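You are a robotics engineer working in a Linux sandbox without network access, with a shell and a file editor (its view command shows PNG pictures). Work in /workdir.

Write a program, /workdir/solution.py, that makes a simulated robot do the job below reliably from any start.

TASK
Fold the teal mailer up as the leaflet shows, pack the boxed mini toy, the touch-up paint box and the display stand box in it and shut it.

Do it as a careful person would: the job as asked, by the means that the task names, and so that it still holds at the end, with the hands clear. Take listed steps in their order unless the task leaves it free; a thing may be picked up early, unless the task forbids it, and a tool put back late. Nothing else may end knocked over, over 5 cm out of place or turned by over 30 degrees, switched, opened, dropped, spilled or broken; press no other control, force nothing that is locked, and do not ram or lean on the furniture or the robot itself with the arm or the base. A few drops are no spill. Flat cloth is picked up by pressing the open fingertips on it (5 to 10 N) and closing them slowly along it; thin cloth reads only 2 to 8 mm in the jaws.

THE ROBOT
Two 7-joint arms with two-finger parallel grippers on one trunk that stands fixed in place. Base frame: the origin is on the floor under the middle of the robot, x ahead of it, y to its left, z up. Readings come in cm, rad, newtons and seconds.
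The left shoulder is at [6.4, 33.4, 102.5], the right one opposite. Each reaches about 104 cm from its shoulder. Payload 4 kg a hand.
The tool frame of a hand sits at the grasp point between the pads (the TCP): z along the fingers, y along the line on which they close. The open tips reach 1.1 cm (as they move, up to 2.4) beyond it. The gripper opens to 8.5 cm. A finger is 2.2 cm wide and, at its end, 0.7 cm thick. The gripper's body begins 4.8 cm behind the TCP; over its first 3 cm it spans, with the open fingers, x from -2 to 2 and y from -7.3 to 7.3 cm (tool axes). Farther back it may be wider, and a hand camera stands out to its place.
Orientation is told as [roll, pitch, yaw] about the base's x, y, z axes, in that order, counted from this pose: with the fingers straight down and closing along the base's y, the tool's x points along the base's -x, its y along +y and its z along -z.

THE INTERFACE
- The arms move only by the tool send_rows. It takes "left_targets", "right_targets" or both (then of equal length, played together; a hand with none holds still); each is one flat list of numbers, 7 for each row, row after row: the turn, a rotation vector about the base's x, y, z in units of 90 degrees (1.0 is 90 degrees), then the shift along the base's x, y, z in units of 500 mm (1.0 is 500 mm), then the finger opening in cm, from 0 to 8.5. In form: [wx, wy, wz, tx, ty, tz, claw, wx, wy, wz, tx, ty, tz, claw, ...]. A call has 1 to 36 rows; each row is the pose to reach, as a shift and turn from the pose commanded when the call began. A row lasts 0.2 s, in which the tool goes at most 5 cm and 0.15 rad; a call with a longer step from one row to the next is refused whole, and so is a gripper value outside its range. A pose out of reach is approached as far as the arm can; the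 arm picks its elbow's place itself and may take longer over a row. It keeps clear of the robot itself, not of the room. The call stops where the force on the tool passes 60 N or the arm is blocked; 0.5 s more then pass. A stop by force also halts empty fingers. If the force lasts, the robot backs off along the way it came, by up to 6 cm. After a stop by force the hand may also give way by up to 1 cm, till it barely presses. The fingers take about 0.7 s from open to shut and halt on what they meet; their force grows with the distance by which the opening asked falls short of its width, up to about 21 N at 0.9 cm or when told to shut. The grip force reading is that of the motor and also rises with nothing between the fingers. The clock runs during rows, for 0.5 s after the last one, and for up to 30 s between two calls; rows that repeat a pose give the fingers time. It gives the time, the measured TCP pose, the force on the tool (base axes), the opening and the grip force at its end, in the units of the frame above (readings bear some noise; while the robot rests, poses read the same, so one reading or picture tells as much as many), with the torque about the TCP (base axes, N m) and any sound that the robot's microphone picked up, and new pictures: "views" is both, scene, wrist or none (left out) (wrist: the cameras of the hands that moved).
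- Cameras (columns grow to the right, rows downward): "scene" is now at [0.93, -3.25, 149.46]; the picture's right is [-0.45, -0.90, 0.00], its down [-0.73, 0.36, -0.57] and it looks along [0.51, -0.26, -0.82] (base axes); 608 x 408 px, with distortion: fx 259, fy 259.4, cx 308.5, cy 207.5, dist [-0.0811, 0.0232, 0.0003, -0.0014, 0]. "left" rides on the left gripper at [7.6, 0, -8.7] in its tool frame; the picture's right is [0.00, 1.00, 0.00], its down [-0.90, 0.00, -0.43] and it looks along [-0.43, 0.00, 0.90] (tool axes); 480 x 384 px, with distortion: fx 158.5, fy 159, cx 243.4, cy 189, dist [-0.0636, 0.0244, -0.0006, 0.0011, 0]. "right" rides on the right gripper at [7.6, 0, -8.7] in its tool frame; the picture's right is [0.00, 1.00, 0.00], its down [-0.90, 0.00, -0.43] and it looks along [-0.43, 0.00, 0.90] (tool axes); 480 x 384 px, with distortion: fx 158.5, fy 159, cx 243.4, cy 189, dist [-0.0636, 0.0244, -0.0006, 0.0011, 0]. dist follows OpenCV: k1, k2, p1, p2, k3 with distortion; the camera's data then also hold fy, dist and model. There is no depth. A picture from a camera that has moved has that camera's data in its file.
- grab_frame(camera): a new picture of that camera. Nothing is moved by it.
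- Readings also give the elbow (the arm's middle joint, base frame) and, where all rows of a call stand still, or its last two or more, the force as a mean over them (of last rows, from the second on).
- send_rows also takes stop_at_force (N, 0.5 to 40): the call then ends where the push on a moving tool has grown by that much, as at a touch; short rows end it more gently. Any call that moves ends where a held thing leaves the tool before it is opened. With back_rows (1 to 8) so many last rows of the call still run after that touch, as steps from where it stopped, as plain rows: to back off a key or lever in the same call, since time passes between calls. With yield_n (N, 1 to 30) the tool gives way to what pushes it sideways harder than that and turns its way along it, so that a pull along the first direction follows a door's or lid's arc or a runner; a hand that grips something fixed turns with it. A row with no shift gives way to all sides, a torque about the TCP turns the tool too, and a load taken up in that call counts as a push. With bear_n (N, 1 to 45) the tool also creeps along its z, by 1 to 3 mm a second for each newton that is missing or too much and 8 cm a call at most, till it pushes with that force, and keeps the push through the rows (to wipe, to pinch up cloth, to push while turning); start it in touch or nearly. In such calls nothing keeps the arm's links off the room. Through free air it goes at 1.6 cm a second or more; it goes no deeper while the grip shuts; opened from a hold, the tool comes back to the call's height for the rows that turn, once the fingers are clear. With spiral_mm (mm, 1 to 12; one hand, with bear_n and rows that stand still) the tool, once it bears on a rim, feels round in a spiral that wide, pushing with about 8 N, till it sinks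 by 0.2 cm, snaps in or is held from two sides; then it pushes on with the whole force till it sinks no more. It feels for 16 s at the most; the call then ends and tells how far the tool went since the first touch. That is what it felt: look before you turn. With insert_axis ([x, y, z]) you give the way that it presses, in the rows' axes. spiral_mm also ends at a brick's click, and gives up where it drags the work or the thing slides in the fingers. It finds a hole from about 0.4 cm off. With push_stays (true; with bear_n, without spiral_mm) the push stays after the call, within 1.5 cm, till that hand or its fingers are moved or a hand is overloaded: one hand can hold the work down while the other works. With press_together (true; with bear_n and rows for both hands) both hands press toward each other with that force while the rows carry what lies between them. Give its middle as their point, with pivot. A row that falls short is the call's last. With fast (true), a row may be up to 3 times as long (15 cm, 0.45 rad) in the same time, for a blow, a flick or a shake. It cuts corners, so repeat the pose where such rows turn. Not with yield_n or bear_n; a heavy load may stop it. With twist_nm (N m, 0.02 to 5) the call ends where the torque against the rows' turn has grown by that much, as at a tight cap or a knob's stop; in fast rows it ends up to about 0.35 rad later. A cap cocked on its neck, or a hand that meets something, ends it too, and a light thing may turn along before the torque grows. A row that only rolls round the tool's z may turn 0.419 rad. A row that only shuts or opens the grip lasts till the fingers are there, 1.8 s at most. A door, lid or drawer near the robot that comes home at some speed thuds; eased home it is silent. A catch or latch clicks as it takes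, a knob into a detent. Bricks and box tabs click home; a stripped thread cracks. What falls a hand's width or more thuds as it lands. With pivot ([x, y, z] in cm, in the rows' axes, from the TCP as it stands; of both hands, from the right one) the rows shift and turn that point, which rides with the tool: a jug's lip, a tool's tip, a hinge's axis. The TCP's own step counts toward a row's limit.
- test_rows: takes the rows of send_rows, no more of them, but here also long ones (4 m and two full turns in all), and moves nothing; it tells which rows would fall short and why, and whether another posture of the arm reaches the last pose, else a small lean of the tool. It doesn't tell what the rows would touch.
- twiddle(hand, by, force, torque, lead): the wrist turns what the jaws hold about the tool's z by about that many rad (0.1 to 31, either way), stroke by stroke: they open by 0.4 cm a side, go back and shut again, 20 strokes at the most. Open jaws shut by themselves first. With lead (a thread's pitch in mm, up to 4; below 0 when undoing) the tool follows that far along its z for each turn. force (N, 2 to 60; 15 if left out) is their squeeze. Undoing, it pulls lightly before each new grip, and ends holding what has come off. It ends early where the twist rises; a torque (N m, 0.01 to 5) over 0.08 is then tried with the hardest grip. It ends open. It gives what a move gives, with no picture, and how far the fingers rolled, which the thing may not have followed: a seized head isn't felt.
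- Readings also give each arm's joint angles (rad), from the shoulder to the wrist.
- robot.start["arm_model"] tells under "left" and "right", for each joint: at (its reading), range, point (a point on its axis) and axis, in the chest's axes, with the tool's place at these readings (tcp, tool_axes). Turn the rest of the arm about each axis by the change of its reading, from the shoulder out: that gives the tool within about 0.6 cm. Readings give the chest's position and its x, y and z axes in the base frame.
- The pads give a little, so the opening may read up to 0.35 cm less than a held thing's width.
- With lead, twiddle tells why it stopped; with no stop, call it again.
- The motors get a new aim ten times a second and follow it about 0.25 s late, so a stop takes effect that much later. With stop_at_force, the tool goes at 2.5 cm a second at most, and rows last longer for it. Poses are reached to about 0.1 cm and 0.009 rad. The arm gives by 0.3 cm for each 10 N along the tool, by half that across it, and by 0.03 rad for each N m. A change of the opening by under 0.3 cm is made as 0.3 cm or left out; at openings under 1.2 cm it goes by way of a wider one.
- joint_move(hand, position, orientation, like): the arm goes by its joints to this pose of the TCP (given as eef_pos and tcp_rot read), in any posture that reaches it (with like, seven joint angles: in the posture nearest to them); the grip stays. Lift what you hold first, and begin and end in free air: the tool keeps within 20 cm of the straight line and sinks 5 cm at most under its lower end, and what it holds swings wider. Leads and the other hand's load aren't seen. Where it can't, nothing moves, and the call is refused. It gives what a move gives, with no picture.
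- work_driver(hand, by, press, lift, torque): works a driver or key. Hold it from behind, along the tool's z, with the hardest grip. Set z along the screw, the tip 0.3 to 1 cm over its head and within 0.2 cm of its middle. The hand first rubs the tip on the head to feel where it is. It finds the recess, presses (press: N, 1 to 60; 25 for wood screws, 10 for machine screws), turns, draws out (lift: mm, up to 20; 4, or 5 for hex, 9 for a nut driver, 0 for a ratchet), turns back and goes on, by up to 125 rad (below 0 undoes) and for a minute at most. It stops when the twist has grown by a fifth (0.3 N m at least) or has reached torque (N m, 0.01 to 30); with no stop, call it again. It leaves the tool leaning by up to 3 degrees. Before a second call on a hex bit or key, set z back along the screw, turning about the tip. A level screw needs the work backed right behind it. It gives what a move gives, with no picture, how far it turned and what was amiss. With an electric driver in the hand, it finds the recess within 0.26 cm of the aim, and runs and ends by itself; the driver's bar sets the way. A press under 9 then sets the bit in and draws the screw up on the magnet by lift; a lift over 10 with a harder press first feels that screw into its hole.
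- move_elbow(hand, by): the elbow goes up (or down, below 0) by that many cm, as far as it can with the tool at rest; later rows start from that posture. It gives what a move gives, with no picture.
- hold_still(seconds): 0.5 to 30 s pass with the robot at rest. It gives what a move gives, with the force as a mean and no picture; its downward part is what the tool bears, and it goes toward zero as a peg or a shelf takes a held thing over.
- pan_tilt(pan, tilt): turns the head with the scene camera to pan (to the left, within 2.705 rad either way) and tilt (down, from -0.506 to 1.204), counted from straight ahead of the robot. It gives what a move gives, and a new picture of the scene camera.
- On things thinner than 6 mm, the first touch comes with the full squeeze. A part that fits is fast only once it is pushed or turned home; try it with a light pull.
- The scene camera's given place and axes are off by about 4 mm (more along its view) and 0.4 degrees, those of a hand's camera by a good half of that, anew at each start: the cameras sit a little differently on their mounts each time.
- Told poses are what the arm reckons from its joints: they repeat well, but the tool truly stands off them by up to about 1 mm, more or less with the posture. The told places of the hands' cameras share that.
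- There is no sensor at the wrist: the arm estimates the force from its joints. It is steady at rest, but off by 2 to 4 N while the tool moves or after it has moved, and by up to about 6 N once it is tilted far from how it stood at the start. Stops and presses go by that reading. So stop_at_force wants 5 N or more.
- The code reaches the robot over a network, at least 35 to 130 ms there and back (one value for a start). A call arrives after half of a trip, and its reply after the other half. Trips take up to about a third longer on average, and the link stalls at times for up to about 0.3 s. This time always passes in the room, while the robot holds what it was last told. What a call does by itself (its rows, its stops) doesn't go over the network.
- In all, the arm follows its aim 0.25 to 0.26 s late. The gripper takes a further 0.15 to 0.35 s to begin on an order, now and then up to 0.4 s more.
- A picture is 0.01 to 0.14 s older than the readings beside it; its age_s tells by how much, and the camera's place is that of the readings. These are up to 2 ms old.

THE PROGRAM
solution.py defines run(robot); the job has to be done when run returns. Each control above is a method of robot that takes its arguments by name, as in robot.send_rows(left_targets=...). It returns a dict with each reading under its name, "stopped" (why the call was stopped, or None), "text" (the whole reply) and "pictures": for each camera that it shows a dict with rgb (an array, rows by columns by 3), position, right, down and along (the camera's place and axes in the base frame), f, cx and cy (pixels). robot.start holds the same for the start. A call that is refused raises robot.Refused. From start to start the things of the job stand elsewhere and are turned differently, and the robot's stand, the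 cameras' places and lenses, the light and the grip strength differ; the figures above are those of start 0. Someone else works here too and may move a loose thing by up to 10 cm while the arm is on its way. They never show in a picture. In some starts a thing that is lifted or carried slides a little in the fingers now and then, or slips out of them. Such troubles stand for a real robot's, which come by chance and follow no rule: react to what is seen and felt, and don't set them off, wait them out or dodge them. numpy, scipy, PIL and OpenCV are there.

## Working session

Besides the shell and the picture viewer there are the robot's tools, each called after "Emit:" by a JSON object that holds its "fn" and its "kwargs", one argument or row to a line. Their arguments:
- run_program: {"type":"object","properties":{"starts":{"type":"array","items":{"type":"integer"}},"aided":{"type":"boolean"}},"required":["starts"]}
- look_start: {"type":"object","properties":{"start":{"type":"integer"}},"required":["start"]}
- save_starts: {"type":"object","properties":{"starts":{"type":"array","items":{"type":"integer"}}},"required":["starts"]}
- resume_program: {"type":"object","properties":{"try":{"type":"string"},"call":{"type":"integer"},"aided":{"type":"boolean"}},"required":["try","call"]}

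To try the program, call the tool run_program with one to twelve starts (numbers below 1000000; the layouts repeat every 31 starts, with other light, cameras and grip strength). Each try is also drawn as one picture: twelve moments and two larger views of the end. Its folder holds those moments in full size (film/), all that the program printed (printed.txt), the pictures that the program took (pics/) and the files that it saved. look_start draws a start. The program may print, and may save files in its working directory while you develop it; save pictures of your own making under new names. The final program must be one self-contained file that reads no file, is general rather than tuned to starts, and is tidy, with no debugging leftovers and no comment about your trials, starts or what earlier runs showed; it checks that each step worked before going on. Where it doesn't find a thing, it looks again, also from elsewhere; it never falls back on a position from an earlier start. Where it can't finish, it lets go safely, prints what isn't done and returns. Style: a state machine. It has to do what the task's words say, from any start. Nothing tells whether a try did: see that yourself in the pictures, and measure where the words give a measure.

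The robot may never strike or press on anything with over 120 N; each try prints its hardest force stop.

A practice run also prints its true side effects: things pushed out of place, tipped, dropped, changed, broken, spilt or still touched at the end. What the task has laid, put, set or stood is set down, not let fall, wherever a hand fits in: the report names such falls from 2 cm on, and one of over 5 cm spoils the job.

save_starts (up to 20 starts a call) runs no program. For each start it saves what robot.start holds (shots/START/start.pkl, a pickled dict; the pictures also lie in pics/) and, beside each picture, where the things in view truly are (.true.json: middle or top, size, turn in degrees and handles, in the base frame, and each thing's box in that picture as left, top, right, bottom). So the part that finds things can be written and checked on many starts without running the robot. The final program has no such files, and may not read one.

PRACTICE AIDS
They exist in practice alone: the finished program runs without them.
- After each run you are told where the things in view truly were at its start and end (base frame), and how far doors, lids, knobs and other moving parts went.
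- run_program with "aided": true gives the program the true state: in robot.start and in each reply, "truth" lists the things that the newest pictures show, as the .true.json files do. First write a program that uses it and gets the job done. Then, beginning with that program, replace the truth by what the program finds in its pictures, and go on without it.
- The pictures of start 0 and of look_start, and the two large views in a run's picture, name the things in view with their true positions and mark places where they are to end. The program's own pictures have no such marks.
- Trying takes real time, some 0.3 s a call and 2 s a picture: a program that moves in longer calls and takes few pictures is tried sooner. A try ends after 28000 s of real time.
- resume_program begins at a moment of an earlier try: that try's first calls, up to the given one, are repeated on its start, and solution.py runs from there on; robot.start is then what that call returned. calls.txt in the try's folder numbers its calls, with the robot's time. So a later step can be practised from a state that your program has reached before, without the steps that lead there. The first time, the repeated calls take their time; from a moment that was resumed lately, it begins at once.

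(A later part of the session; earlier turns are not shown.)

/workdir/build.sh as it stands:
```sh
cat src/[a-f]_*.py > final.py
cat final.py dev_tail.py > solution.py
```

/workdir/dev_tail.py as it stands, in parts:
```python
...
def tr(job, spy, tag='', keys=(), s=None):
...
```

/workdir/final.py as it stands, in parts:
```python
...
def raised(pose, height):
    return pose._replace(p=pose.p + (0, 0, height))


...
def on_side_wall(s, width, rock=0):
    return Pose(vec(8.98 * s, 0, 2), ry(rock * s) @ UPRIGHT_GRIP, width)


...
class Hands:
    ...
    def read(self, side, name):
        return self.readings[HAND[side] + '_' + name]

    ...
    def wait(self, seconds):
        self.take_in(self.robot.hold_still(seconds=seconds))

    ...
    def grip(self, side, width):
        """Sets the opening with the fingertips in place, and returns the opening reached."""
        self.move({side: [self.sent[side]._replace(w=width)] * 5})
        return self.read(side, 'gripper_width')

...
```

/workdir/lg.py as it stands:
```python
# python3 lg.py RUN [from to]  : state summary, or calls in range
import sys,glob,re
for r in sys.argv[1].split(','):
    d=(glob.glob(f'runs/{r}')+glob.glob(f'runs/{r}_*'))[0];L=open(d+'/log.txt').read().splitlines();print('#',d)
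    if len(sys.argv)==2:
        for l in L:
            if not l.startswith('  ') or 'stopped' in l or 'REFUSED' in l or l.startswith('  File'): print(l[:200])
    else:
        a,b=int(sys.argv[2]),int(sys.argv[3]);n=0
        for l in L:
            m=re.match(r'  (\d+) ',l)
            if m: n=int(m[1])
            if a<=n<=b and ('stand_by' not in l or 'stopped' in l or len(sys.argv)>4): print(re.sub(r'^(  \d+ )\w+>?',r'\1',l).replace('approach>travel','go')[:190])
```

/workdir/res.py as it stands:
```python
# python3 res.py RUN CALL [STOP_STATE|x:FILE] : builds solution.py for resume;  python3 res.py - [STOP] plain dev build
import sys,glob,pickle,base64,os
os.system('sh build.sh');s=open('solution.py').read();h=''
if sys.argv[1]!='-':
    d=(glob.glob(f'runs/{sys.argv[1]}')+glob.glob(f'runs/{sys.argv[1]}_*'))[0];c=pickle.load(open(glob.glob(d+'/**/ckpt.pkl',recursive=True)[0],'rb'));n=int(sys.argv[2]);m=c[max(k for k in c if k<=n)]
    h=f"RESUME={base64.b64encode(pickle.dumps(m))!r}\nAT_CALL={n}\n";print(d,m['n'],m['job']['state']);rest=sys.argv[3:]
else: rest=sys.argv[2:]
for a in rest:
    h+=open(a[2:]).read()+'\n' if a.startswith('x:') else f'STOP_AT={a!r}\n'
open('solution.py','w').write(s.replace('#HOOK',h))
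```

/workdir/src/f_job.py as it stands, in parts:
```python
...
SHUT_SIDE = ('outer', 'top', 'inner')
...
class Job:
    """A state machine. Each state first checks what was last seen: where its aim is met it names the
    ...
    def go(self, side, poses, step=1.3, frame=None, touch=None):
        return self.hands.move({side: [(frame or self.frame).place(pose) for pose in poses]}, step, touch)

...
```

```bash
cd /workdir && cat > x2.py <<'E'
def lock(job, s):
    K = [(k, s) for k in SHUT_SIDE]; c = job.hands.clicks
    T = lambda tag: tr(job, job.robot, tag, K, s)
    T('rolled')
    P = lambda dz=0, rock=0: raised(on_side_wall(s, 0, rock), dz)
    job.go(s, [P()]); T('pinch')
    for _ in range(5):
        if job.hands.read(s, 'gripper_width') > 1.2:
            job.hands.wait(2.5); T('wait')
    for tag, poses in (('down.5', [P(-.5)]), ('down1', [P(-1)]), ('rock+8', [P(-1, 8)]), ('rock-8', [P(-1, -8)]), ('rock0', [P(-1)]), ('rock16', [P(0, 16)]), ('rock0', [P(0)])):
        if job.hands.clicks > c: break
        job.go(s, poses, .4); T(tag)
    job.hands.grip(s, 3); T('open')
    return job.hands.clicks > c
Job.lock = lock
E
python3 res.py 040_start21 141 x:x2.py pack
```

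```text
runs/040_start21 141 ears
```

Emit:
{"fn": "resume_program", "kwargs": {
  "try": "runs/040_start21",
  "call": 141,
  "aided": true
}}

```text
start 21: the program ran to its end; ended at 632 s after 174 calls; force stops 0; side effects: none; picture: runs/042_start21/film.png
truly, at the start (base frame, cm): teal mailer middle [55.5, 1.6, 74.1], turned -72.0 degrees; boxed mini toy middle [82.6, 28.8, 75.3], turned -33.0 degrees; teal mailer inside top [55.9, 1.7, 74.3], turned -72.0 degrees; touch-up paint box middle [80.9, -13.9, 74.9], turned -131.0 degrees; display stand box middle [72.6, -19.1, 74.8], turned 2.0 degrees; teal mailer right front ear middle [50.4, -12.4, 74.1], turned to -0.0 degrees (shut 90.0, open 0.0); teal mailer right inner wall middle [61.4, -16.9, 74.1], turned to 0.0 degrees (shut 90.0, open 0.0); teal mailer right wall top middle [60.4, -13.6, 74.1], turned to 0.0 degrees (shut 90.0, open 0.0); teal mailer right outer wall middle [59.3, -10.3, 74.1], turned to 0.0 degrees (shut 90.0, open 0.0); teal mailer front wall middle [46.7, -1.2, 74.1], turned to 0.0 degrees (shut 90.0, open 0.0); teal mailer left front ear middle [43.2, 10.0, 74.1], turned to -0.0 degrees (shut 90.0, open 0.0); teal mailer left inner wall middle [49.6, 20.1, 74.1], turned to 0.0 degrees (shut 90.0, open 0.0); teal mailer right back ear middle [67.8, -6.8, 74.1], turned to 0.0 degrees (shut 90.0, open 0.0); teal mailer left wall top middle [50.6, 16.8, 74.1], turned to 0.0 degrees (shut 90.0, open 0.0); teal mailer left outer wall middle [51.7, 13.5, 74.1], turned to 0.0 degrees (shut 90.0, open 0.0); teal mailer left back ear middle [60.7, 15.6, 74.1], turned to 0.0 degrees (shut 90.0, open 0.0)
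truly, at the end (base frame, cm): teal mailer middle [54.2, 1.6, 74.1], turned -76.0 degrees; boxed mini toy middle [82.6, 28.8, 75.3], turned -33.0 degrees; teal mailer inside top [54.6, 1.7, 74.3], turned -76.0 degrees; touch-up paint box middle [80.9, -13.9, 74.9], turned -131.0 degrees; display stand box middle [72.6, -19.1, 74.8], turned 2.0 degrees; teal mailer left lid wing middle [57.7, 13.3, 86.5], turned to 0.8 degrees (shut 90.0, open 0.0); teal mailer left wall top middle [52.0, 10.3, 80.5], turned to 80.5 degrees (shut 90.0, open 0.0); teal mailer right wall top middle [56.4, -7.2, 80.5], turned to 80.7 degrees (shut 90.0, open 0.0); teal mailer right lid wing middle [62.8, -7.2, 86.5], turned to 1.4 degrees (shut 90.0, open 0.0); teal mailer left outer wall middle [51.9, 10.6, 77.3], turned to 89.6 degrees (shut 90.0, open 0.0); teal mailer left inner wall middle [52.1, 9.9, 77.5], turned to 98.7 degrees (shut 90.0, open 0.0); teal mailer right outer wall middle [56.5, -7.5, 77.3], turned to 89.6 degrees (shut 90.0, open 0.0); teal mailer right inner wall middle [56.3, -6.8, 77.5], turned to 98.5 degrees (shut 90.0, open 0.0); teal mailer right back ear middle [59.7, -6.4, 77.2], turned to 89.5 degrees (shut 90.0, open 0.0); teal mailer tuck flap middle [60.3, 3.1, 95.2], turned to -0.0 degrees (shut 90.0, open 0.0); teal mailer lid middle [60.3, 3.1, 86.4], turned to 0.4 degrees (shut 90.0, open 0.0)
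truly, parts that move: teal mailer right front ear turns from 90 (shut) to 0 (open) degrees: -0 at the start, -6.7 to 147.5 on the way, 89.6 at the end; teal mailer right inner wall turns from 90 (shut) to 0 (open) degrees: 0 at the start, 0 to 110.1 on the way, 98.5 at the end; teal mailer right wall top turns from 90 (shut) to 0 (open) degrees: 0 at the start, -0.3 to 97.8 on the way, 80.7 at the end; teal mailer right outer wall turns from 90 (shut) to 0 (open) degrees: 0 at the start, -0.1 to 90.4 on the way, 89.6 at the end; teal mailer front wall turns from 90 (shut) to 0 (open) degrees: 0 at the start, 0 to 90.7 on the way, 89.9 at the end; teal mailer left front ear turns from 90 (shut) to 0 (open) degrees: -0 at the start, -6.7 to 148.8 on the way, 89.6 at the end; teal mailer left inner wall turns from 90 (shut) to 0 (open) degrees: 0 at the start, 0 to 109.7 on the way, 98.7 at the end; teal mailer right back ear turns from 90 (shut) to 0 (open) degrees: 0 at the start, -31.7 to 141.9 on the way, 89.5 at the end
iL=101.6 tip[8.58 0.40] F[-1 -1 1] w3.03 clicks0
rolled   224 d[-0.2 -0.1]-0.1 oL=89.7 tL=78.4 iL=100.8 tip[8.58 0.39] F[1 1 -0] w1.50 clicks0
pinch    226 d[-0.1 0.0]-0.1 oL=90.0 tL=78.8 iL=101.5 tip[8.69 0.38] F[-1 -0 0] w0.95 clicks0
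down.5   228 d[-0.0 -0.0]-0.1 oL=90.0 tL=78.9 iL=101.5 tip[8.71 0.38] F[-2 -3 10] w0.95 clicks0
down1    230 d[-0.0 -0.0]-0.1 oL=90.0 tL=79.1 iL=101.2 tip[8.69 0.38] F[-4 -7 23] w0.95 clicks0
rock+8   232 d[-0.0 -0.0]-0.1 oL=89.7 tL=80.3 iL=100.0 tilt1 tip[8.69 0.37] F[2 -4 26] w1.36 clicks2
open     234 d[-0.2 -0.1]-0.1 oL=89.6 tL=80.5 iL=98.7 tip[8.57 0.37] F[1 -1 -0] w2.96 clicks2
rolled   253 d[0.1 -0.1]-0.2 oR=89.1 tR=97.7 iR=63.5 tip[6.66 0.54] F[-6 -2 5] w2.45 clicks2
pinch    255 d[0.1 -0.1]-0.2 oR=89.1 tR=97.2 iR=64.2 tip[6.68 0.54] F[-6 -2 5] w2.45 clicks2
wait     257 d[0.1 -0.1]-0.2 oR=89.1 tR=95.4 iR=66.6 tip[6.74 0.54] F[-5 -2 5] w2.41 clicks2
wait     259 d[0.1 -0.1]-0.2 oR=89.1 tR=93.7 iR=68.9 tip[6.80 0.54] F[-5 -2 5] w2.35 clicks2
wait     261 d[0.1 -0.1]-0.2 oR=89.0 tR=88.5 iR=76.2 tip[7.02 0.53] F[-5 -2 6] w2.18 clicks2
wait     263 d[0.1 -0.1]-0.2 oR=89.0 tR=84.4 iR=82.1 tip[7.21 0.53] F[-3 -2 6] w2.04 clicks2
wait     265 d[0.1 -0.1]-0.2 oR=89.0 tR=83.1 iR=84.1 tip[7.28 0.52] F[-3 -2 6] w2.01 clicks2
down.5   267 d[0.1 -0.1]-0.2 oR=89.0 tR=82.5 iR=84.9 tip[7.31 0.52] F[-3 -6 15] w1.97 clicks2
down1    269 d[0.1 -0.1]-0.2 oR=89.0 tR=82.1 iR=85.6 tip[7.34 0.52] F[-2 -9 24] w1.97 clicks2
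rock+8   271 d[0.1 -0.0]-0.2 oR=89.1 tR=78.1 iR=91.5 tip[7.55 0.52] F[-1 -8 23] w1.80 clicks2
rock-8   273 d[-0.2 -0.1]-0.2 oR=90.4 tR=70.5 iR=109.6 tip[8.70 0.47] F[4 -1 13] w1.39 clicks2
rock0    275 d[-0.2 -0.1]-0.2 oR=89.9 tR=71.8 iR=108.3 tip[8.69 0.46] F[1 -2 10] w0.92 clicks2
rock16   277 d[0.1 -0.2]-0.2 oR=89.9 tR=69.9 iR=110.1 tilt2 tip[8.69 0.48] F[-5 1 -2] w1.87 clicks2
rock0    279 d[-0.1 -0.1]-0.2 oR=89.7 tR=78.7 iR=101.6 tip[8.70 0.39] F[1 0 -2] w0.92 clicks2
open     281 d[-0.2 -0.1]-0.2 oR=89.7 tR=78.6 iR=100.6 tip[8.58 0.39] F[0 -1 0] w3.03 clicks2
rolled   300 d[-0.2 0.1]0.3 oR=89.7 tR=78.8 iR=100.4 tip[8.58 0.39] F[0 -1 0] w1.43 clicks2
pinch    302 d[-0.1 0.0]0.3 oR=89.7 tR=80.0 iR=100.4 tip[8.70 0.37] F[-1 -2 -0] w0.95 clicks2
down.5   304 d[-0.1 0.0]0.3 oR=89.7 tR=80.0 iR=100.3 tip[8.69 0.37] F[-1 -4 7] w0.95 clicks2
down1    306 d[-0.1 0.0]0.3 oR=89.7 tR=80.1 iR=100.2 tip[8.69 0.37] F[-0 -8 18] w0.95 clicks4
open     308 d[-0.2 0.1]0.3 oR=89.6 tR=80.7 iR=98.5 tip[8.57 0.37] F[2 -2 -1] w3.03 clicks4
```

```bash
cd /workdir && grep -E "^(rolled|pinch|wait|down|rock|open|==|!!)" runs/042_start21/log.txt | head -12 | cut -c1-120; grep -E "^(==|!!)" runs/042_start21/log.txt | tail -3 | cut -c1-150; python3 lg.py 042_start21 142 168 | cut -c1-110 | head -24
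```

```text
rolled   165 d[-0.4 -0.2]0.2 oL=89.1 tL=97.3 iL=64.0 tip[6.67 0.54] F[4 -1 3] w2.45 clicks0
pinch    167 d[-0.4 -0.2]0.2 oL=89.1 tL=96.7 iL=64.8 tip[6.69 0.54] F[4 -2 3] w2.45 clicks0
wait     169 d[-0.4 -0.2]0.2 oL=89.1 tL=95.0 iL=67.1 tip[6.75 0.54] F[4 -2 3] w2.41 clicks0
wait     171 d[-0.4 -0.2]0.2 oL=89.0 tL=88.8 iL=75.7 tip[6.99 0.54] F[3 -2 3] w2.21 clicks0
wait     173 d[-0.4 -0.2]0.2 oL=89.0 tL=87.2 iL=78.1 tip[7.08 0.53] F[2 -2 4] w2.18 clicks0
wait     175 d[-0.3 -0.1]0.2 oL=89.1 tL=79.9 iL=88.8 tip[7.45 0.52] F[1 -3 4] w1.87 clicks0
wait     177 d[-0.3 -0.1]0.2 oL=89.1 tL=78.9 iL=90.3 tip[7.50 0.52] F[1 -3 4] w1.84 clicks0
down.5   179 d[-0.3 -0.1]0.2 oL=89.1 tL=78.3 iL=91.3 tip[7.55 0.52] F[-0 -5 15] w1.80 clicks0
down1    181 d[-0.3 -0.1]0.2 oL=89.1 tL=78.0 iL=91.7 tip[7.56 0.52] F[-2 -8 25] w1.80 clicks0
rock+8   183 d[-0.3 -0.1]0.2 oL=89.1 tL=77.1 iL=93.1 tip[7.61 0.52] F[-2 -5 22] w1.77 clicks0
rock-8   185 d[-0.0 -0.1]0.2 oL=90.4 tL=70.4 iL=109.6 tip[8.69 0.47] F[-5 -2 14] w1.39 clicks0
rock0    187 d[-0.0 -0.1]0.2 oL=90.0 tL=72.1 iL=108.0 tip[8.69 0.45] F[-1 1 14] w0.95 clicks0
== side walls 200-241 t512 M(54.0 1.3 -77) err[0.2 0.1] 0.2 fit0.96 front=93/90 back=91/89 feR=100/85 beR=92/82 oL=90/90 tL=90/80
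== side walls 241-288 t583 M(54.2 1.4 -76) err[0.1 0.2] 0.7 fit0.96 front=92/90 back=91/89 feR=100/90 oR=93/90 tR=90/79 iR=90/101 tL=90/80
== side walls 288-315 t632 M(54.4 1.5 -75) err[0.1 0.1] 0.6 fit0.95 front=93/90 back=91/89 oR=93/90 tR=90/81 tL=90/80
# runs/042_start21
  142 pin>go l11 p[-18.9 0.6 10.0] F[-1 0 2] w4.52
  144 pin>go l4 p[-18.9 0.6 1.4] F[2 0 4] w4.52
  145 pin l4 p[-18.9 0.5 0.7] F[-2 -4 40] w4.69
  146 stroke>go r19 p[12.6 12.3 16.6] F[-0 -0 1] w0.00
  147 stroke r9 p[12.7 6.0 13.4] F[-1 1 1] w0.00
  148 stroke>wait r0 p[12.7 6.0 13.4] F[-0 1 2] w0.00 l0 p[-18.8 0.5 0.7] F[-1 -3 39] w4.76
  149 stroke r5 p[12.6 12.6 16.5] F[-0 -0 1] w0.00
  150 lift l2 p[-19.0 0.2 5.2] F[-3 -0 2] w5.44 stopped in row 2 (left hand): the held thing left the tool; th
  151 lift l1 p[-19.1 0.3 5.0] F[-2 -0 2] w4.56
  154 hold_front_wall>go r13 p[3.7 -7.2 11.6] F[1 -1 1] w4.45
  156 hold_front_wall>go r3 p[3.7 -7.3 8.5] F[-1 -0 1] w4.45
  157 hold_front_wall r6 p[3.6 -6.3 4.0] F[-2 -1 1] w0.27
  158 hold_front_wall>grip r5 p[3.6 -6.3 4.0] F[-2 -1 1] w0.27
  159 go l20 p[-26.0 -0.0 2.0] F[0 0 2] w0.00
  160  r5 p[4.3 -6.2 6.3] F[-0 -1 0] w0.27
  161  l4 p[-21.3 -0.0 1.8] F[-3 0 1] w0.00
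  162  r5 p[3.7 -6.2 4.1] F[-1 -1 2] w0.27 l5 p[-20.2 -0.0 4.3] F[-2 0 -1] w0.00
  163  l11 p[-9.9 -0.0 11.3] F[0 -1 2] w0.00
  164  l22 p[-8.7 -0.1 2.2] F[4 -1 3] w2.45
rolled   165 d[-0.4 -0.2]0.2 oL=89.1 tL=97.3 iL=64.0 tip[6.67 0.54] F[4 -1 3] w2.45 clicks0
  166 lock l1 p[-8.7 -0.1 2.1] F[4 -2 3] w2.45
pinch    167 d[-0.4 -0.2]0.2 oL=89.1 tL=96.7 iL=64.8 tip[6.69 0.54] F[4 -2 3] w2.45 clicks0
  168 lock>wait r0 p[3.4 -6.3 4.0] F[-5 0 0] w0.31 l0 p[-8.7 -0.1 2.1] F[4 -2 3] w2.41
```

```bash
cd /workdir && ls && wc -l src/* && cat src/a_geom.py src/c_moves.py
```

```text
armdata.py
build.sh
clr.py
des.py
dev.py
dev_tail.py
ed.py
exp.py
final.py
geo.py
jt.py
lay.py
lg.py
lib0.py
lib1.py
mall.sh
mk.sh
mock.py
mock2.py
mockjob.py
ops.py
ops_v1.py
pics
res.py
runs
rv.py
sh.py
shots
smoke.py
solution.py
src
start0
t.py
tmp
vt.py
x1.py
x2.py
  296 src/a_geom.py
  320 src/b_vision.py
  232 src/c_moves.py
  186 src/d_plan.py
  165 src/e_hands.py
  588 src/f_job.py
 1787 total
"""Fold the teal mailer as its leaflet shows, pack the three small boxes in it and shut it.

Lengths are in cm and angles in degrees. The mailer's frame has its origin on the table under the
middle of the base, x to the right and y toward the lid. A side is +1 (right) or -1 (left) and
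names both a side of the mailer and the hand that works there.
"""
import re
from collections import Counter, namedtuple
from contextlib import suppress
from itertools import product

import cv2
import numpy as np
from scipy.optimize import least_squares, minimize
from scipy.spatial.transform import Rotation

TABLE_Z = 74.0
SIDES = (1, -1)
HAND = {1: 'right', -1: 'left'}
CAMERAS = ('scene', 'right', 'left')
ITEMS = {'boxed mini toy': (4.2, 7.5, 2.6),
         'touch-up paint box': (3.6, 7.0, 1.8),
         'display stand box': (3.6, 5.0, 1.6)}


class Trouble(Exception):
    """A step did not go as it should."""


# ---------------------------------------------------------------- geometry

def vec(*values):
    return np.array(values if len(values) > 1 else values[0], float)


def cos(angle):
    return np.cos(np.radians(angle))


def sin(angle):
    return np.sin(np.radians(angle))


def wrap(angle):
    return (angle + 180) % 360 - 180


def bearing(v):
    return np.degrees(np.arctan2(v[1], v[0]))


def length(v):
    return np.linalg.norm(v, axis=-1)


def turn(axis, angle):
    """Rotation matrix about a unit axis."""
    x, y, z = axis
    k = np.array([[0, -z, y], [z, 0, -x], [-y, x, 0]])
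    return np.eye(3) + sin(angle) * k + (1 - cos(angle)) * k @ k


def rx(angle):
    return turn((1, 0, 0), angle)


def ry(angle):
    return turn((0, 1, 0), angle)


def rz(angle):
    return turn((0, 0, 1), angle)


def rotvec(matrix):
    return Rotation.from_matrix(matrix).as_rotvec()


def box_corners(low, high):
    return vec(list(product(*zip(low, high))))


def box_distance(points, low, high):
    """Signed distance of points from an axis-parallel box."""
    gap = np.maximum(np.subtract(low, points), np.subtract(points, high))
    return length(np.maximum(gap, 0)) + np.minimum(gap.max(axis=-1), 0)


# A hand's pose: the point between its fingertips, its axes and its opening.
Pose = namedtuple('Pose', 'p R w')


class Frame:
    """A place and heading on the table top."""

    def __init__(self, x, y, yaw):
        self.x, self.y, self.yaw = x, y, yaw
        self.origin = vec(x, y, TABLE_Z)
        self.R = rz(yaw)

    def to_base(self, points):
        return np.asarray(points, float) @ self.R.T + self.origin

    def from_base(self, points):
        return (np.asarray(points, float) - self.origin) @ self.R

    def place(self, pose):
        return Pose(self.to_base(pose.p), self.R @ pose.R, pose.w)

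    def moved(self, dx, dy, dyaw=0):
        return Frame(*self.to_base((dx, dy, 0))[:2], self.yaw + dyaw)

    def toward(self, other, share):
        x, y, _ = self.origin + share * (other.origin - self.origin)
        return Frame(x, y, self.yaw + share * wrap(other.yaw - self.yaw))

    def apart(self, other, radius=10):
        """How far a point at this radius goes from one frame to the other, at most."""
        return length(self.origin - other.origin) + radius * np.radians(abs(wrap(self.yaw - other.yaw)))


# ---------------------------------------------------------------- the mailer

def rectangle(x0, x1, y0, y1):
    return [(x0, y0), (x1, y0), (x1, y1), (x0, y1)]


def cut_blank():
    """For each panel: its parent, a point of its crease, the way it points from there, its outline."""
    flap = [(7.7, 24.3), (7.7, 28.5), (7.2, 29.5), (6.2, 29.9)]
    wing = [(8.2, 12.5), (9.9, 13.1), (11.5, 14.4), (12.8, 16.1), (13.6, 17.9), (13.6, 21.6), (8.2, 23.5)]
    ear = [(9, 6.45), (14.7, 6.45), (14.7, 10.75), (12, 12.25), (9, 12.25)]
    panels = {'base': (None, None, None, rectangle(-9.3, 9.3, -6.15, 6.15)),
              'front': ('base', (0, -6.15), (0, -1), rectangle(-9, 9, -12.4, -6.15)),
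              'back': ('base', (0, 6.15), (0, 1), rectangle(-9, 9, 6.15, 12.4)),
              'lid': ('back', (0, 12.4), (0, 1), rectangle(-8.2, 8.2, 12.4, 24.3)),
              'flap': ('lid', (0, 24.3), (0, 1), flap + [(-x, y) for x, y in flap[::-1]])}
    for s in SIDES:
        for name, parent, x, outline in (
                ('front ear', 'front', 9, [(x, -y) for x, y in ear]),
                ('back ear', 'back', 9, ear),
                ('outer', 'base', 9.3, rectangle(9.3, 15.65, -6.15, 6.15)),
                ('top', ('outer', s), 15.65, rectangle(15.65, 16.3, -5.9, 5.9)),
                ('inner', ('top', s), 16.3, [(16.3, -5.8), (22.52, -5.6), (22.52, 5.6), (16.3, 5.8)]),
                ('wing', 'lid', 8.2, wing)):
            panels[name, s] = (parent, (s * x, 0), (s, 0), vec(outline) * (s, 1))
    return {name: (*panel[:3], np.c_[panel[3], np.full(len(panel[3]), HALF_CARD)])
            for name, panel in panels.items()}


HALF_CARD = 0.125
PANELS = cut_blank()


def fold(angles):
    """The outlines of all panels, in the mailer's frame, with the creases at these angles.
    With 'rocked', the blank lies on its back wall and lid, and its base stands off the table."""
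    rock, back = rx(-angles.get('back', 0) * angles.get('rocked', 0)), vec(0, 6.15, HALF_CARD)
    placed, outlines = {None: (rock, back - rock @ back)}, {}
    for name, (parent, hinge, way, outline) in PANELS.items():
        R, t = placed[parent]
        if angles.get(name):
            point, bend = vec(*hinge, HALF_CARD), turn((way[1], -way[0], 0), angles[name])
            R, t = R @ bend, t + R @ (point - bend @ point)
        placed[name] = R, t
        outlines[name] = outline @ R.T + t
    return outlines


def cover(outline, step=1.0):
    """Points all over a convex outline."""
    middle, points = outline.mean(axis=0), []
    rings = int(length(outline - middle).max() / step / 1.5) + 1
    for ring in np.arange(1, rings + 1) / rings:
        corners = middle + ring * (outline - middle)
        for a, b in zip(corners, np.roll(corners, -1, axis=0)):
            points.append(np.linspace(a, b, int(length(b - a) / step) + 1, endpoint=False))
    return np.vstack(points + [middle])


def item_corners(size):
    return box_corners((-size[0] / 2, -size[1] / 2, 0), (size[0] / 2, size[1] / 2, size[2]))


# ---------------------------------------------------------------- the robot's body

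READING_AXES = np.diag([-1.0, 1.0, -1.0])
FINGERS_DOWN = np.diag([1.0, -1.0, -1.0])
WRIST_BEHIND_TCP = 31.0
REACH = (25.5, 72.5)
EASY_POSTURE = vec(-0.5, 0.6, -0.7, 1.8, -0.3, 0.9, 1.0)


def tip_length(width):
    """How far the fingertips stand out beyond the TCP."""
    return np.sqrt(5.715 ** 2 - (min(width, 8.5) / 2 - 0.51) ** 2) - 3.215


def tool_axes(roll_pitch_yaw):
    return Rotation.from_euler('xyz', roll_pitch_yaw).as_matrix() @ READING_AXES


def aim(camera, toward=0, lean=0, side=1):
    """Fingers down with the camera on that bearing, then the wrist leant over toward a bearing.
    For side -1 it is the mirror image."""
    if side < 0:
        camera, toward = 180 - camera, 180 - toward
    return turn((-sin(toward), cos(toward), 0), lean) @ rz(camera) @ FINGERS_DOWN


def unaim(R):
    """The camera's bearing and the lean, as a level vector, of a hand's axes."""
    toward, lean = bearing(-R[:, 2]), np.degrees(np.arccos(np.clip(-R[2, 2], -1, 1)))
    return bearing(turn((-sin(toward), cos(toward), 0), -lean) @ R[:, 0]), lean * vec(cos(toward), sin(toward))


def wrist_of(pose):
    return pose.p - pose.R[:, 2] * (WRIST_BEHIND_TCP + tip_length(pose.w))


def hand_boxes(width):
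    """Boxes around the parts of a hand, in tool axes from the fingertips: (lows, highs)."""
    half, parts = width / 2, []
    for x, y0, y1, u0, u1 in ((1.1, half, half + 0.7, 0, 0.7), (1.1, half, half + 1.3, 0.7, 4),
                              (2, half, min(7.3, half + 3.3), 4, 5.6),
                              (2, 0.6 * half, np.clip(half + 3.3, 4.9, 7.3), 5.6, 7.2)):
        parts += [(-x, x, y0, y1, u0, u1), (-x, x, -y1, -y0, u0, u1)]
    knuckle = 6.3 + min(1, half / 3)
    parts += [(-2, 2, -knuckle, knuckle, 7.2, 11), (-3.75, 3.75, -4.2, 4.2, 9, 15), (-6, -3, -2.5, 2.5, 10, 15),
              (3, 9.5, -2.3, 2.3, 10, 14), (0, 8, -4.5, 4.5, 15, 19.5), (-4.5, 4.5, -4.5, 4.5, 15, 35)]
    x0, x1, y0, y1, u0, u1 = vec(parts).T
    return np.c_[x0, y0, -u1], np.c_[x1, y1, -u0]


BOX_GRID = vec(list(product((0, 0.5, 1), (0, 0.5, 1), (0, 0.25, 0.5, 0.75, 1))))


def hand_points(pose):
    """Points on each box of a hand: boxes by points by 3."""
    low, high = hand_boxes(pose.w)
    return (low[:, None] + BOX_GRID * (high - low)[:, None]) @ pose.R.T + pose.p


def hand_gap(pose, points):
    local = (points - pose.p) @ pose.R
    local = local[length(local + (0, 0, 15)) < 28]
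    return box_distance(local[:, None], *hand_boxes(pose.w)).min() if len(local) else 20.0


class Arm:
    """Kinematics of one arm, in the base frame."""

    def __init__(self, start, hand):
        model, chest = start['arm_model'][hand], vec(start['chest position'])
        self.zero = vec(model['at'])
        self.low, self.high = vec(model['range']).T
        self.points = vec(model['point']) + chest
        self.axes = vec(model['axis']) / length(vec(model['axis']))[:, None]
        self.tcp = vec(model['tcp']) + chest
        self.R = tool_axes(start[hand + '_tcp_rot'])
        self.shoulder = self.points[1]

    def forward(self, joints):
        """The TCP, the tool's axes, and each joint's place and axis."""
        R, t, places, axes = np.eye(3), np.zeros(3), [], []
        for point, axis, angle in zip(self.points, self.axes, np.degrees(joints - self.zero)):
            places.append(R @ point + t)
            axes.append(R @ axis)
            step = turn(axis, angle)
            R, t = R @ step, t + R @ (point - step @ point)
        return R @ self.tcp + t, R @ self.R, vec(places), vec(axes)

    def inverse(self, pose, joints):
        """Joint angles for a pose, going on from the given ones, and the error that is left."""
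        goal, joints = pose.p - pose.R[:, 2] * tip_length(pose.w), vec(joints)
        for attempt in range(25):
            tcp, R, places, axes = self.forward(joints)
            error = np.r_[(goal - tcp) / 30, rotvec(pose.R @ R.T)]
            if attempt and np.abs(error).max() < 2e-3:
                break
            jacobian = np.vstack([np.cross(axes, tcp - places).T / 30, axes.T])
            ease = 0.1 * (EASY_POSTURE - joints) * (0, 0, 1, 0, 0.5, 0, 0.2) * (attempt < 3)
            step = ease + jacobian.T @ np.linalg.solve(jacobian @ jacobian.T + 2e-3 * np.eye(6), error - jacobian @ ease)
            joints += step / max(1, np.abs(step).max() / 0.4)
            joints[1::2] = np.clip(joints[1::2], self.low[1::2], self.high[1::2])
        return joints, np.abs(error).max()

    def links(self, joints, count=10):
        """Points along the upper arm and the forearm."""
        places = self.forward(vec(joints))[2]
        return np.vstack([np.linspace(places[1], places[3], count), np.linspace(places[3], places[5], count)])

    def margin(self, wrists):
        """How far these places of the wrist lie inside the arm's reach."""
        distance = length(wrists - self.shoulder)
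        return np.minimum(distance - REACH[0], REACH[1] - distance)


# ---------------------------------------------------------------- the moves, in the mailer's frame
# Folded card springs back by over a third, so each crease is bent well past square and held there.

# A finger's way round a crease, the seconds that it stays, and its way back.
Stroke = namedtuple('Stroke', 'side out seconds back')
# Fingertips that pin the card to the table, and how far they are sent into it.
Pin = namedtuple('Pin', 'side pose depth')

UPRIGHT_GRIP = aim(90, -90, 22)
LID_HINGE = vec(0, 6.275, 6.375)
LID_LENGTH = 11.9


def edge_at(point, R, width=0, across=0, along=0):
    """The pose that puts an edge of the fingertips, so far off in the tool's x and y, at a point."""
    return Pose(vec(point) - R[:, 0] * across - R[:, 1] * along, R, width)


def lowest_edge_at(point, R, width=0):
    return edge_at(point, R, width, -1.1 * np.sign(R[2, 0]) * (abs(R[2, 0]) > 0.05))


def raised(pose, height):
    return pose._replace(p=pose.p + (0, 0, height))


def pin_for_drag(s):
    return Pin(s, lowest_edge_at((4 * s, 3, 0), aim(180, 0, 35, s), 4), 0.6)


def pin_back_wall(s):
    return Pin(s, lowest_edge_at((4 * s, 10.2, 0), aim(90, 0, 35, s)), 1.8)


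def pin_base(s):
    return Pin(s, lowest_edge_at((3.7 * s, 3.7, 0), aim(180, 0, 40, s)), 1.8)


def pin_side(s):
    return Pin(s, lowest_edge_at((19.6 * s, 0, 0), aim(140, -40, 30, s), 4.5), 1.8)


def swing_stroke(s):
    """Gets under the overhanging front edge and swings the base up, which breaks the back crease."""
    R = aim(90, -90, 25)

    def at(angle, radius=17):
        return edge_at((5 * s, 6.15 - radius * cos(angle), 0.13 + radius * sin(angle)), R, across=1.1)
    out = [edge_at((5 * s, -14, -2.8), R, across=1.1), at(-9.5, 17.6), at(-3, 17.4), at(5, 17.3)]
    return Stroke(s, out + [at(a) for a in (15, 30, 45, 60, 68)], 4, [at(a) for a in (60, 45, 30, 15)] + [at(15, 22)])


def front_stroke(s, start=0, most=150):
    """Gets under the overhanging front wall, or behind it if it is up already, and bends it over."""
    R = aim(90, -90, 25)

    def at(angle, radius=5):
        y, z = -6.15 - radius * cos(angle) - 0.13 * sin(angle), 0.13 + radius * sin(angle) - 0.13 * cos(angle)
        return edge_at((np.interp(angle, (20, 70), (5, 3.6)) * s, y, z), R, across=1.1)
    if start < 35:
        out = [edge_at((5 * s, -14, -2.8), R, across=1.1), at(-29, 5.9), at(-10, 5.3), at(5, 5.2), at(20, 5.1)]
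    else:
        out = [at(start - 22, 8.5), at(start - 22)]
    out += [at(a) for a in (45, 70, 90, 115, 130, most) if a > start - 20]
    return Stroke(s, out, 7, [at(a) for a in (125, 105, 85, 65)] + [at(60, 9)])


def behind_wing(s, angle, radius=14):
    point = (11.7 * s, 6.15 + radius * cos(angle) + 0.9 * sin(angle), radius * sin(angle) - 0.2 * cos(angle))
    return edge_at(point, aim(180, 0, 28, s), across=1.1)


def back_stroke(s, start, most=165):
    """Raises the back wall by the lid's wing, slides down onto the wall itself and bends it over."""
    def on_wall(angle, x, radius):
        point = (x * s, 6.85 + radius * cos(angle) + 0.13 * sin(angle), radius * sin(angle) - 0.13 * cos(angle))
        return edge_at(point, aim(180, 25, 25, s), across=-1.1)
    out = [behind_wing(s, start - 8, 17.5)] + [behind_wing(s, a) for a in np.linspace(start - 8, 118, 8)]
    out += [on_wall(128, 11, 13), on_wall(136, 7.5, 11), on_wall(142, 5, 8), on_wall(146, 4, 5.5), on_wall(most, 4, 5.5)]
    back = [on_wall(146, 4, 5.5), on_wall(138, 5, 8), on_wall(130, 7.5, 11), on_wall(122, 11, 13)]
    return Stroke(s, out, 7, back + [behind_wing(s, a) for a in (110, 95, 80, 70)] + [behind_wing(s, 70, 18)])


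def nudge_stroke(s, start):
    """Sets the back wall square again after its ears have pushed it out."""
    out = [behind_wing(s, start - 10, 18), behind_wing(s, start - 10), behind_wing(s, 85), behind_wing(s, 94)]
    return Stroke(s, out, 2, [behind_wing(s, 72), behind_wing(s, 72, 18)])


def ear_stroke(s, wall, wall_angle=85):
    """Sweeps an ear round its crease. At the back the hand leans far, to keep clear of the lid and its wing."""
    hinge = 6.2 + 1.8 * cos(wall_angle)

    def at(angle, radius=4.2):
        x, y = (9 + radius * cos(angle)) * s, hinge - radius * sin(angle)
        if wall == 'front':
            return Pose(vec(x, -y, 2.8), aim(180, 0, 5, s), 0)
        toward, lean, z = (np.interp(angle, (0, 45, 95), steps) for steps in ((-10, -35, -68), (55, 50, 43), (3.2, 3.6, 3.9)))
        return Pose(vec(x, y, z), aim(toward + 180, toward, lean, s), 0)
    out = [at(-38, 9), at(-60, 6.6), at(-30, 4.6), at(0, 4.4)] if wall == 'back' else [at(-46, 6.4), at(-27, 5.3), at(0, 4.7)]
    out += [at(20, 4.4)] + [at(a) for a in (45, 70, 95, 115, 133)]
    return Stroke(s, out, 5, [at(a) for a in (115, 95, 70, 45)] + [at(30, 7)])


def wing_stroke(s):
    def at(angle, radius=4.3):
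        toward = np.interp(angle, (30, 60, 90, 115, 138), (0, -10, -25, -42, -60))
        return Pose(vec((8.2 + radius * cos(angle)) * s, 6.5 - radius * sin(angle), 11.3), aim(150, toward, 55, s), 0)
    out = [at(-25, 8.5), at(-32, 4.9)] + [at(a) for a in (-10, 15, 40, 65, 90, 105, 120, 135)]
    return Stroke(s, out, 5, [at(a) for a in (115, 95, 75, 55)] + [at(50, 8)])


def on_front_wall(s, width=0, y=-6.25, lean=36):
    return Pose(vec(3.7 * s, y, 4.0), aim(180, 0, lean, s), width)


def tipped(s, angle, pivot):
    """The grip on the front wall, with the blank tipped about a line on that hand's side."""
    pose, R, line = on_front_wall(s), ry(angle * s), vec(pivot * s, 0, 0)
    return Pose(line + R @ (pose.p - line), R @ pose.R, 0)


def side_wall_paths(s):
    """A finger's ways to go under a side's strip, to lift it, to stand it up and to roll it inward."""
    def finger(x, z, width=0, outward=10, forward=22):
        return edge_at((x * s, 0, z), ry(outward * s) @ aim(90, -90, forward), width, along=-s * width / 2)

    def lifting(angle, outward, forward, radius=11.4):
        return finger(9.3 + radius * cos(angle) + 0.9 * sin(angle), radius * sin(angle) - 0.6 * cos(angle), 0, outward, forward)

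    def rolling(angle):
        x = 9 + 4.8 * cos(angle) + (0.825 if angle < 180 else 0.125) * sin(angle)
        width = np.clip(9.5 - x + min(1.3, (270 - angle) / 40), 0.9, 6.6)
        return finger(x, 6.4 + 4.8 * sin(angle) - 0.15 * cos(angle), width)
    return ([finger(26, 2, 0, 40, 0), finger(21.3, 1.8, 0, 40, 0)],
            [lifting(15, 40, 0, 11.8), lifting(25, 40, 0, 11.6)],
            [lifting(*a) for a in ((35, 40, 4), (45, 40, 8), (60, 33, 14), (75, 22, 19), (92, 10, 22))],
            [rolling(a) for a in range(105, 256, 15)] + [on_side_wall(s, 1.5)])


def on_side_wall(s, width, rock=0):
    return Pose(vec(8.98 * s, 0, 2), ry(rock * s) @ UPRIGHT_GRIP, width)


def over_side_wall(s, z):
    return lowest_edge_at((8.95 * s, 0, z), UPRIGHT_GRIP)


def on_side_top(s, z):
    """One fingertip on top of a side wall, clear of the lid."""
    R = aim(90, 0, 40, s)
    return edge_at((9.15 * s, -2, z), R, 3, along=1.5 * np.sign(R[2, 1]))


def on_lid(lid, distance):
    return LID_HINGE + distance * vec(0, -sin(lid), cos(lid))


def on_flap(lid, flap, distance):
    return on_lid(lid, LID_LENGTH) + distance * vec(0, -sin(lid + flap), cos(lid + flap))


def flap_grip(s, lid, flap, width=0, distance=2.6):
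    return Pose(on_flap(lid, flap, distance) + (3.5 * s, 0, 0), rx(lid + flap) @ aim(180, 0, 30, s), width)


def flap_path(s):
    return [flap_grip(s, -flap / 12, flap) for flap in np.linspace(0, 92, 7)]


def tuck_paths(s):
    """One finger bends the flap in and the other brings the lid down, till the flap is behind the
    front wall; then the second finger alone presses the lid home."""
    def both(lid, flap, lean=0, width=None):
        front = on_flap(lid, flap, 3.2) + HALF_CARD * vec(0, cos(lid + flap), sin(lid + flap))
        across, normal = vec(0, cos(lean), sin(lean)), vec(0, cos(lid), sin(lid))
        width = width or ((LID_HINGE - front) @ normal + HALF_CARD) / (across @ normal)
        return Pose(front + across * width / 2 + (3 * s, 0, 0), rx(lean) @ aim(180, 0, 0, s), width)

    def rear(lid, distance):
        point = on_lid(lid, distance) + HALF_CARD * vec(0, cos(lid), sin(lid)) + (3 * s, 0, 0)
        return Pose(point - 4 * vec(0, cos(10), sin(10)), rx(10) @ aim(180, 0, 0, s), 8)
    start = both(0, 45, width=6)
    bend = [raised(start, 3), both(0, 55, width=6), both(0, 80, width=5), both(0, 100, width=4)]
    lower = [both(lid, 110) for lid in (5, 15, 25, 35, 45)] + [both(55, 110, 3), both(62, 110, 9)]
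    enter = [both(67, 108, 13), both(71, 106, 16)]
    return bend + lower, enter, [rear(72, 6.5), rear(78, 7), rear(84, 7.5), rear(90, 8), rear(92, 8)]


def in_mailer(x, z, width):
    return Pose(vec(x, 0.4, z), UPRIGHT_GRIP, width)


def poses_of(*parts):
    """(side, pose) for all poses of strokes, pins and (side, poses) pairs."""
    poses = []
    for part in parts:
        if isinstance(part, Stroke):
            poses += [(part.side, pose) for pose in part.out + part.back]
        elif isinstance(part, Pin):
            poses.append((part.side, part.pose))
        else:
            poses += [(part[0], pose) for pose in part[1]]
    return poses


def front_work(s):
    return poses_of(swing_stroke(s), front_stroke(s), pin_back_wall(-s), pin_base(-s))


def back_work(s):
    return poses_of(back_stroke(s, 25), pin_side(-s))


def wall_work(_=None):
    return [pose for s in SIDES for pose in poses_of(
        ear_stroke(s, 'back'), ear_stroke(s, 'front'), pin_side(s), (s, [on_front_wall(s)]),
        (s, sum(side_wall_paths(s), [])))]


def wing_work(s):
    return poses_of(wing_stroke(s), (-s, [on_front_wall(-s)]))


def flap_work(s):
    return poses_of((s, flap_path(s) + [flap_grip(s, 0, 0, 5, 8)]), (-s, [on_front_wall(-s)]))


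def tuck_work(s):
    return poses_of((s, sum(tuck_paths(s), [])), (-s, [on_side_top(-s, 6)]))
```

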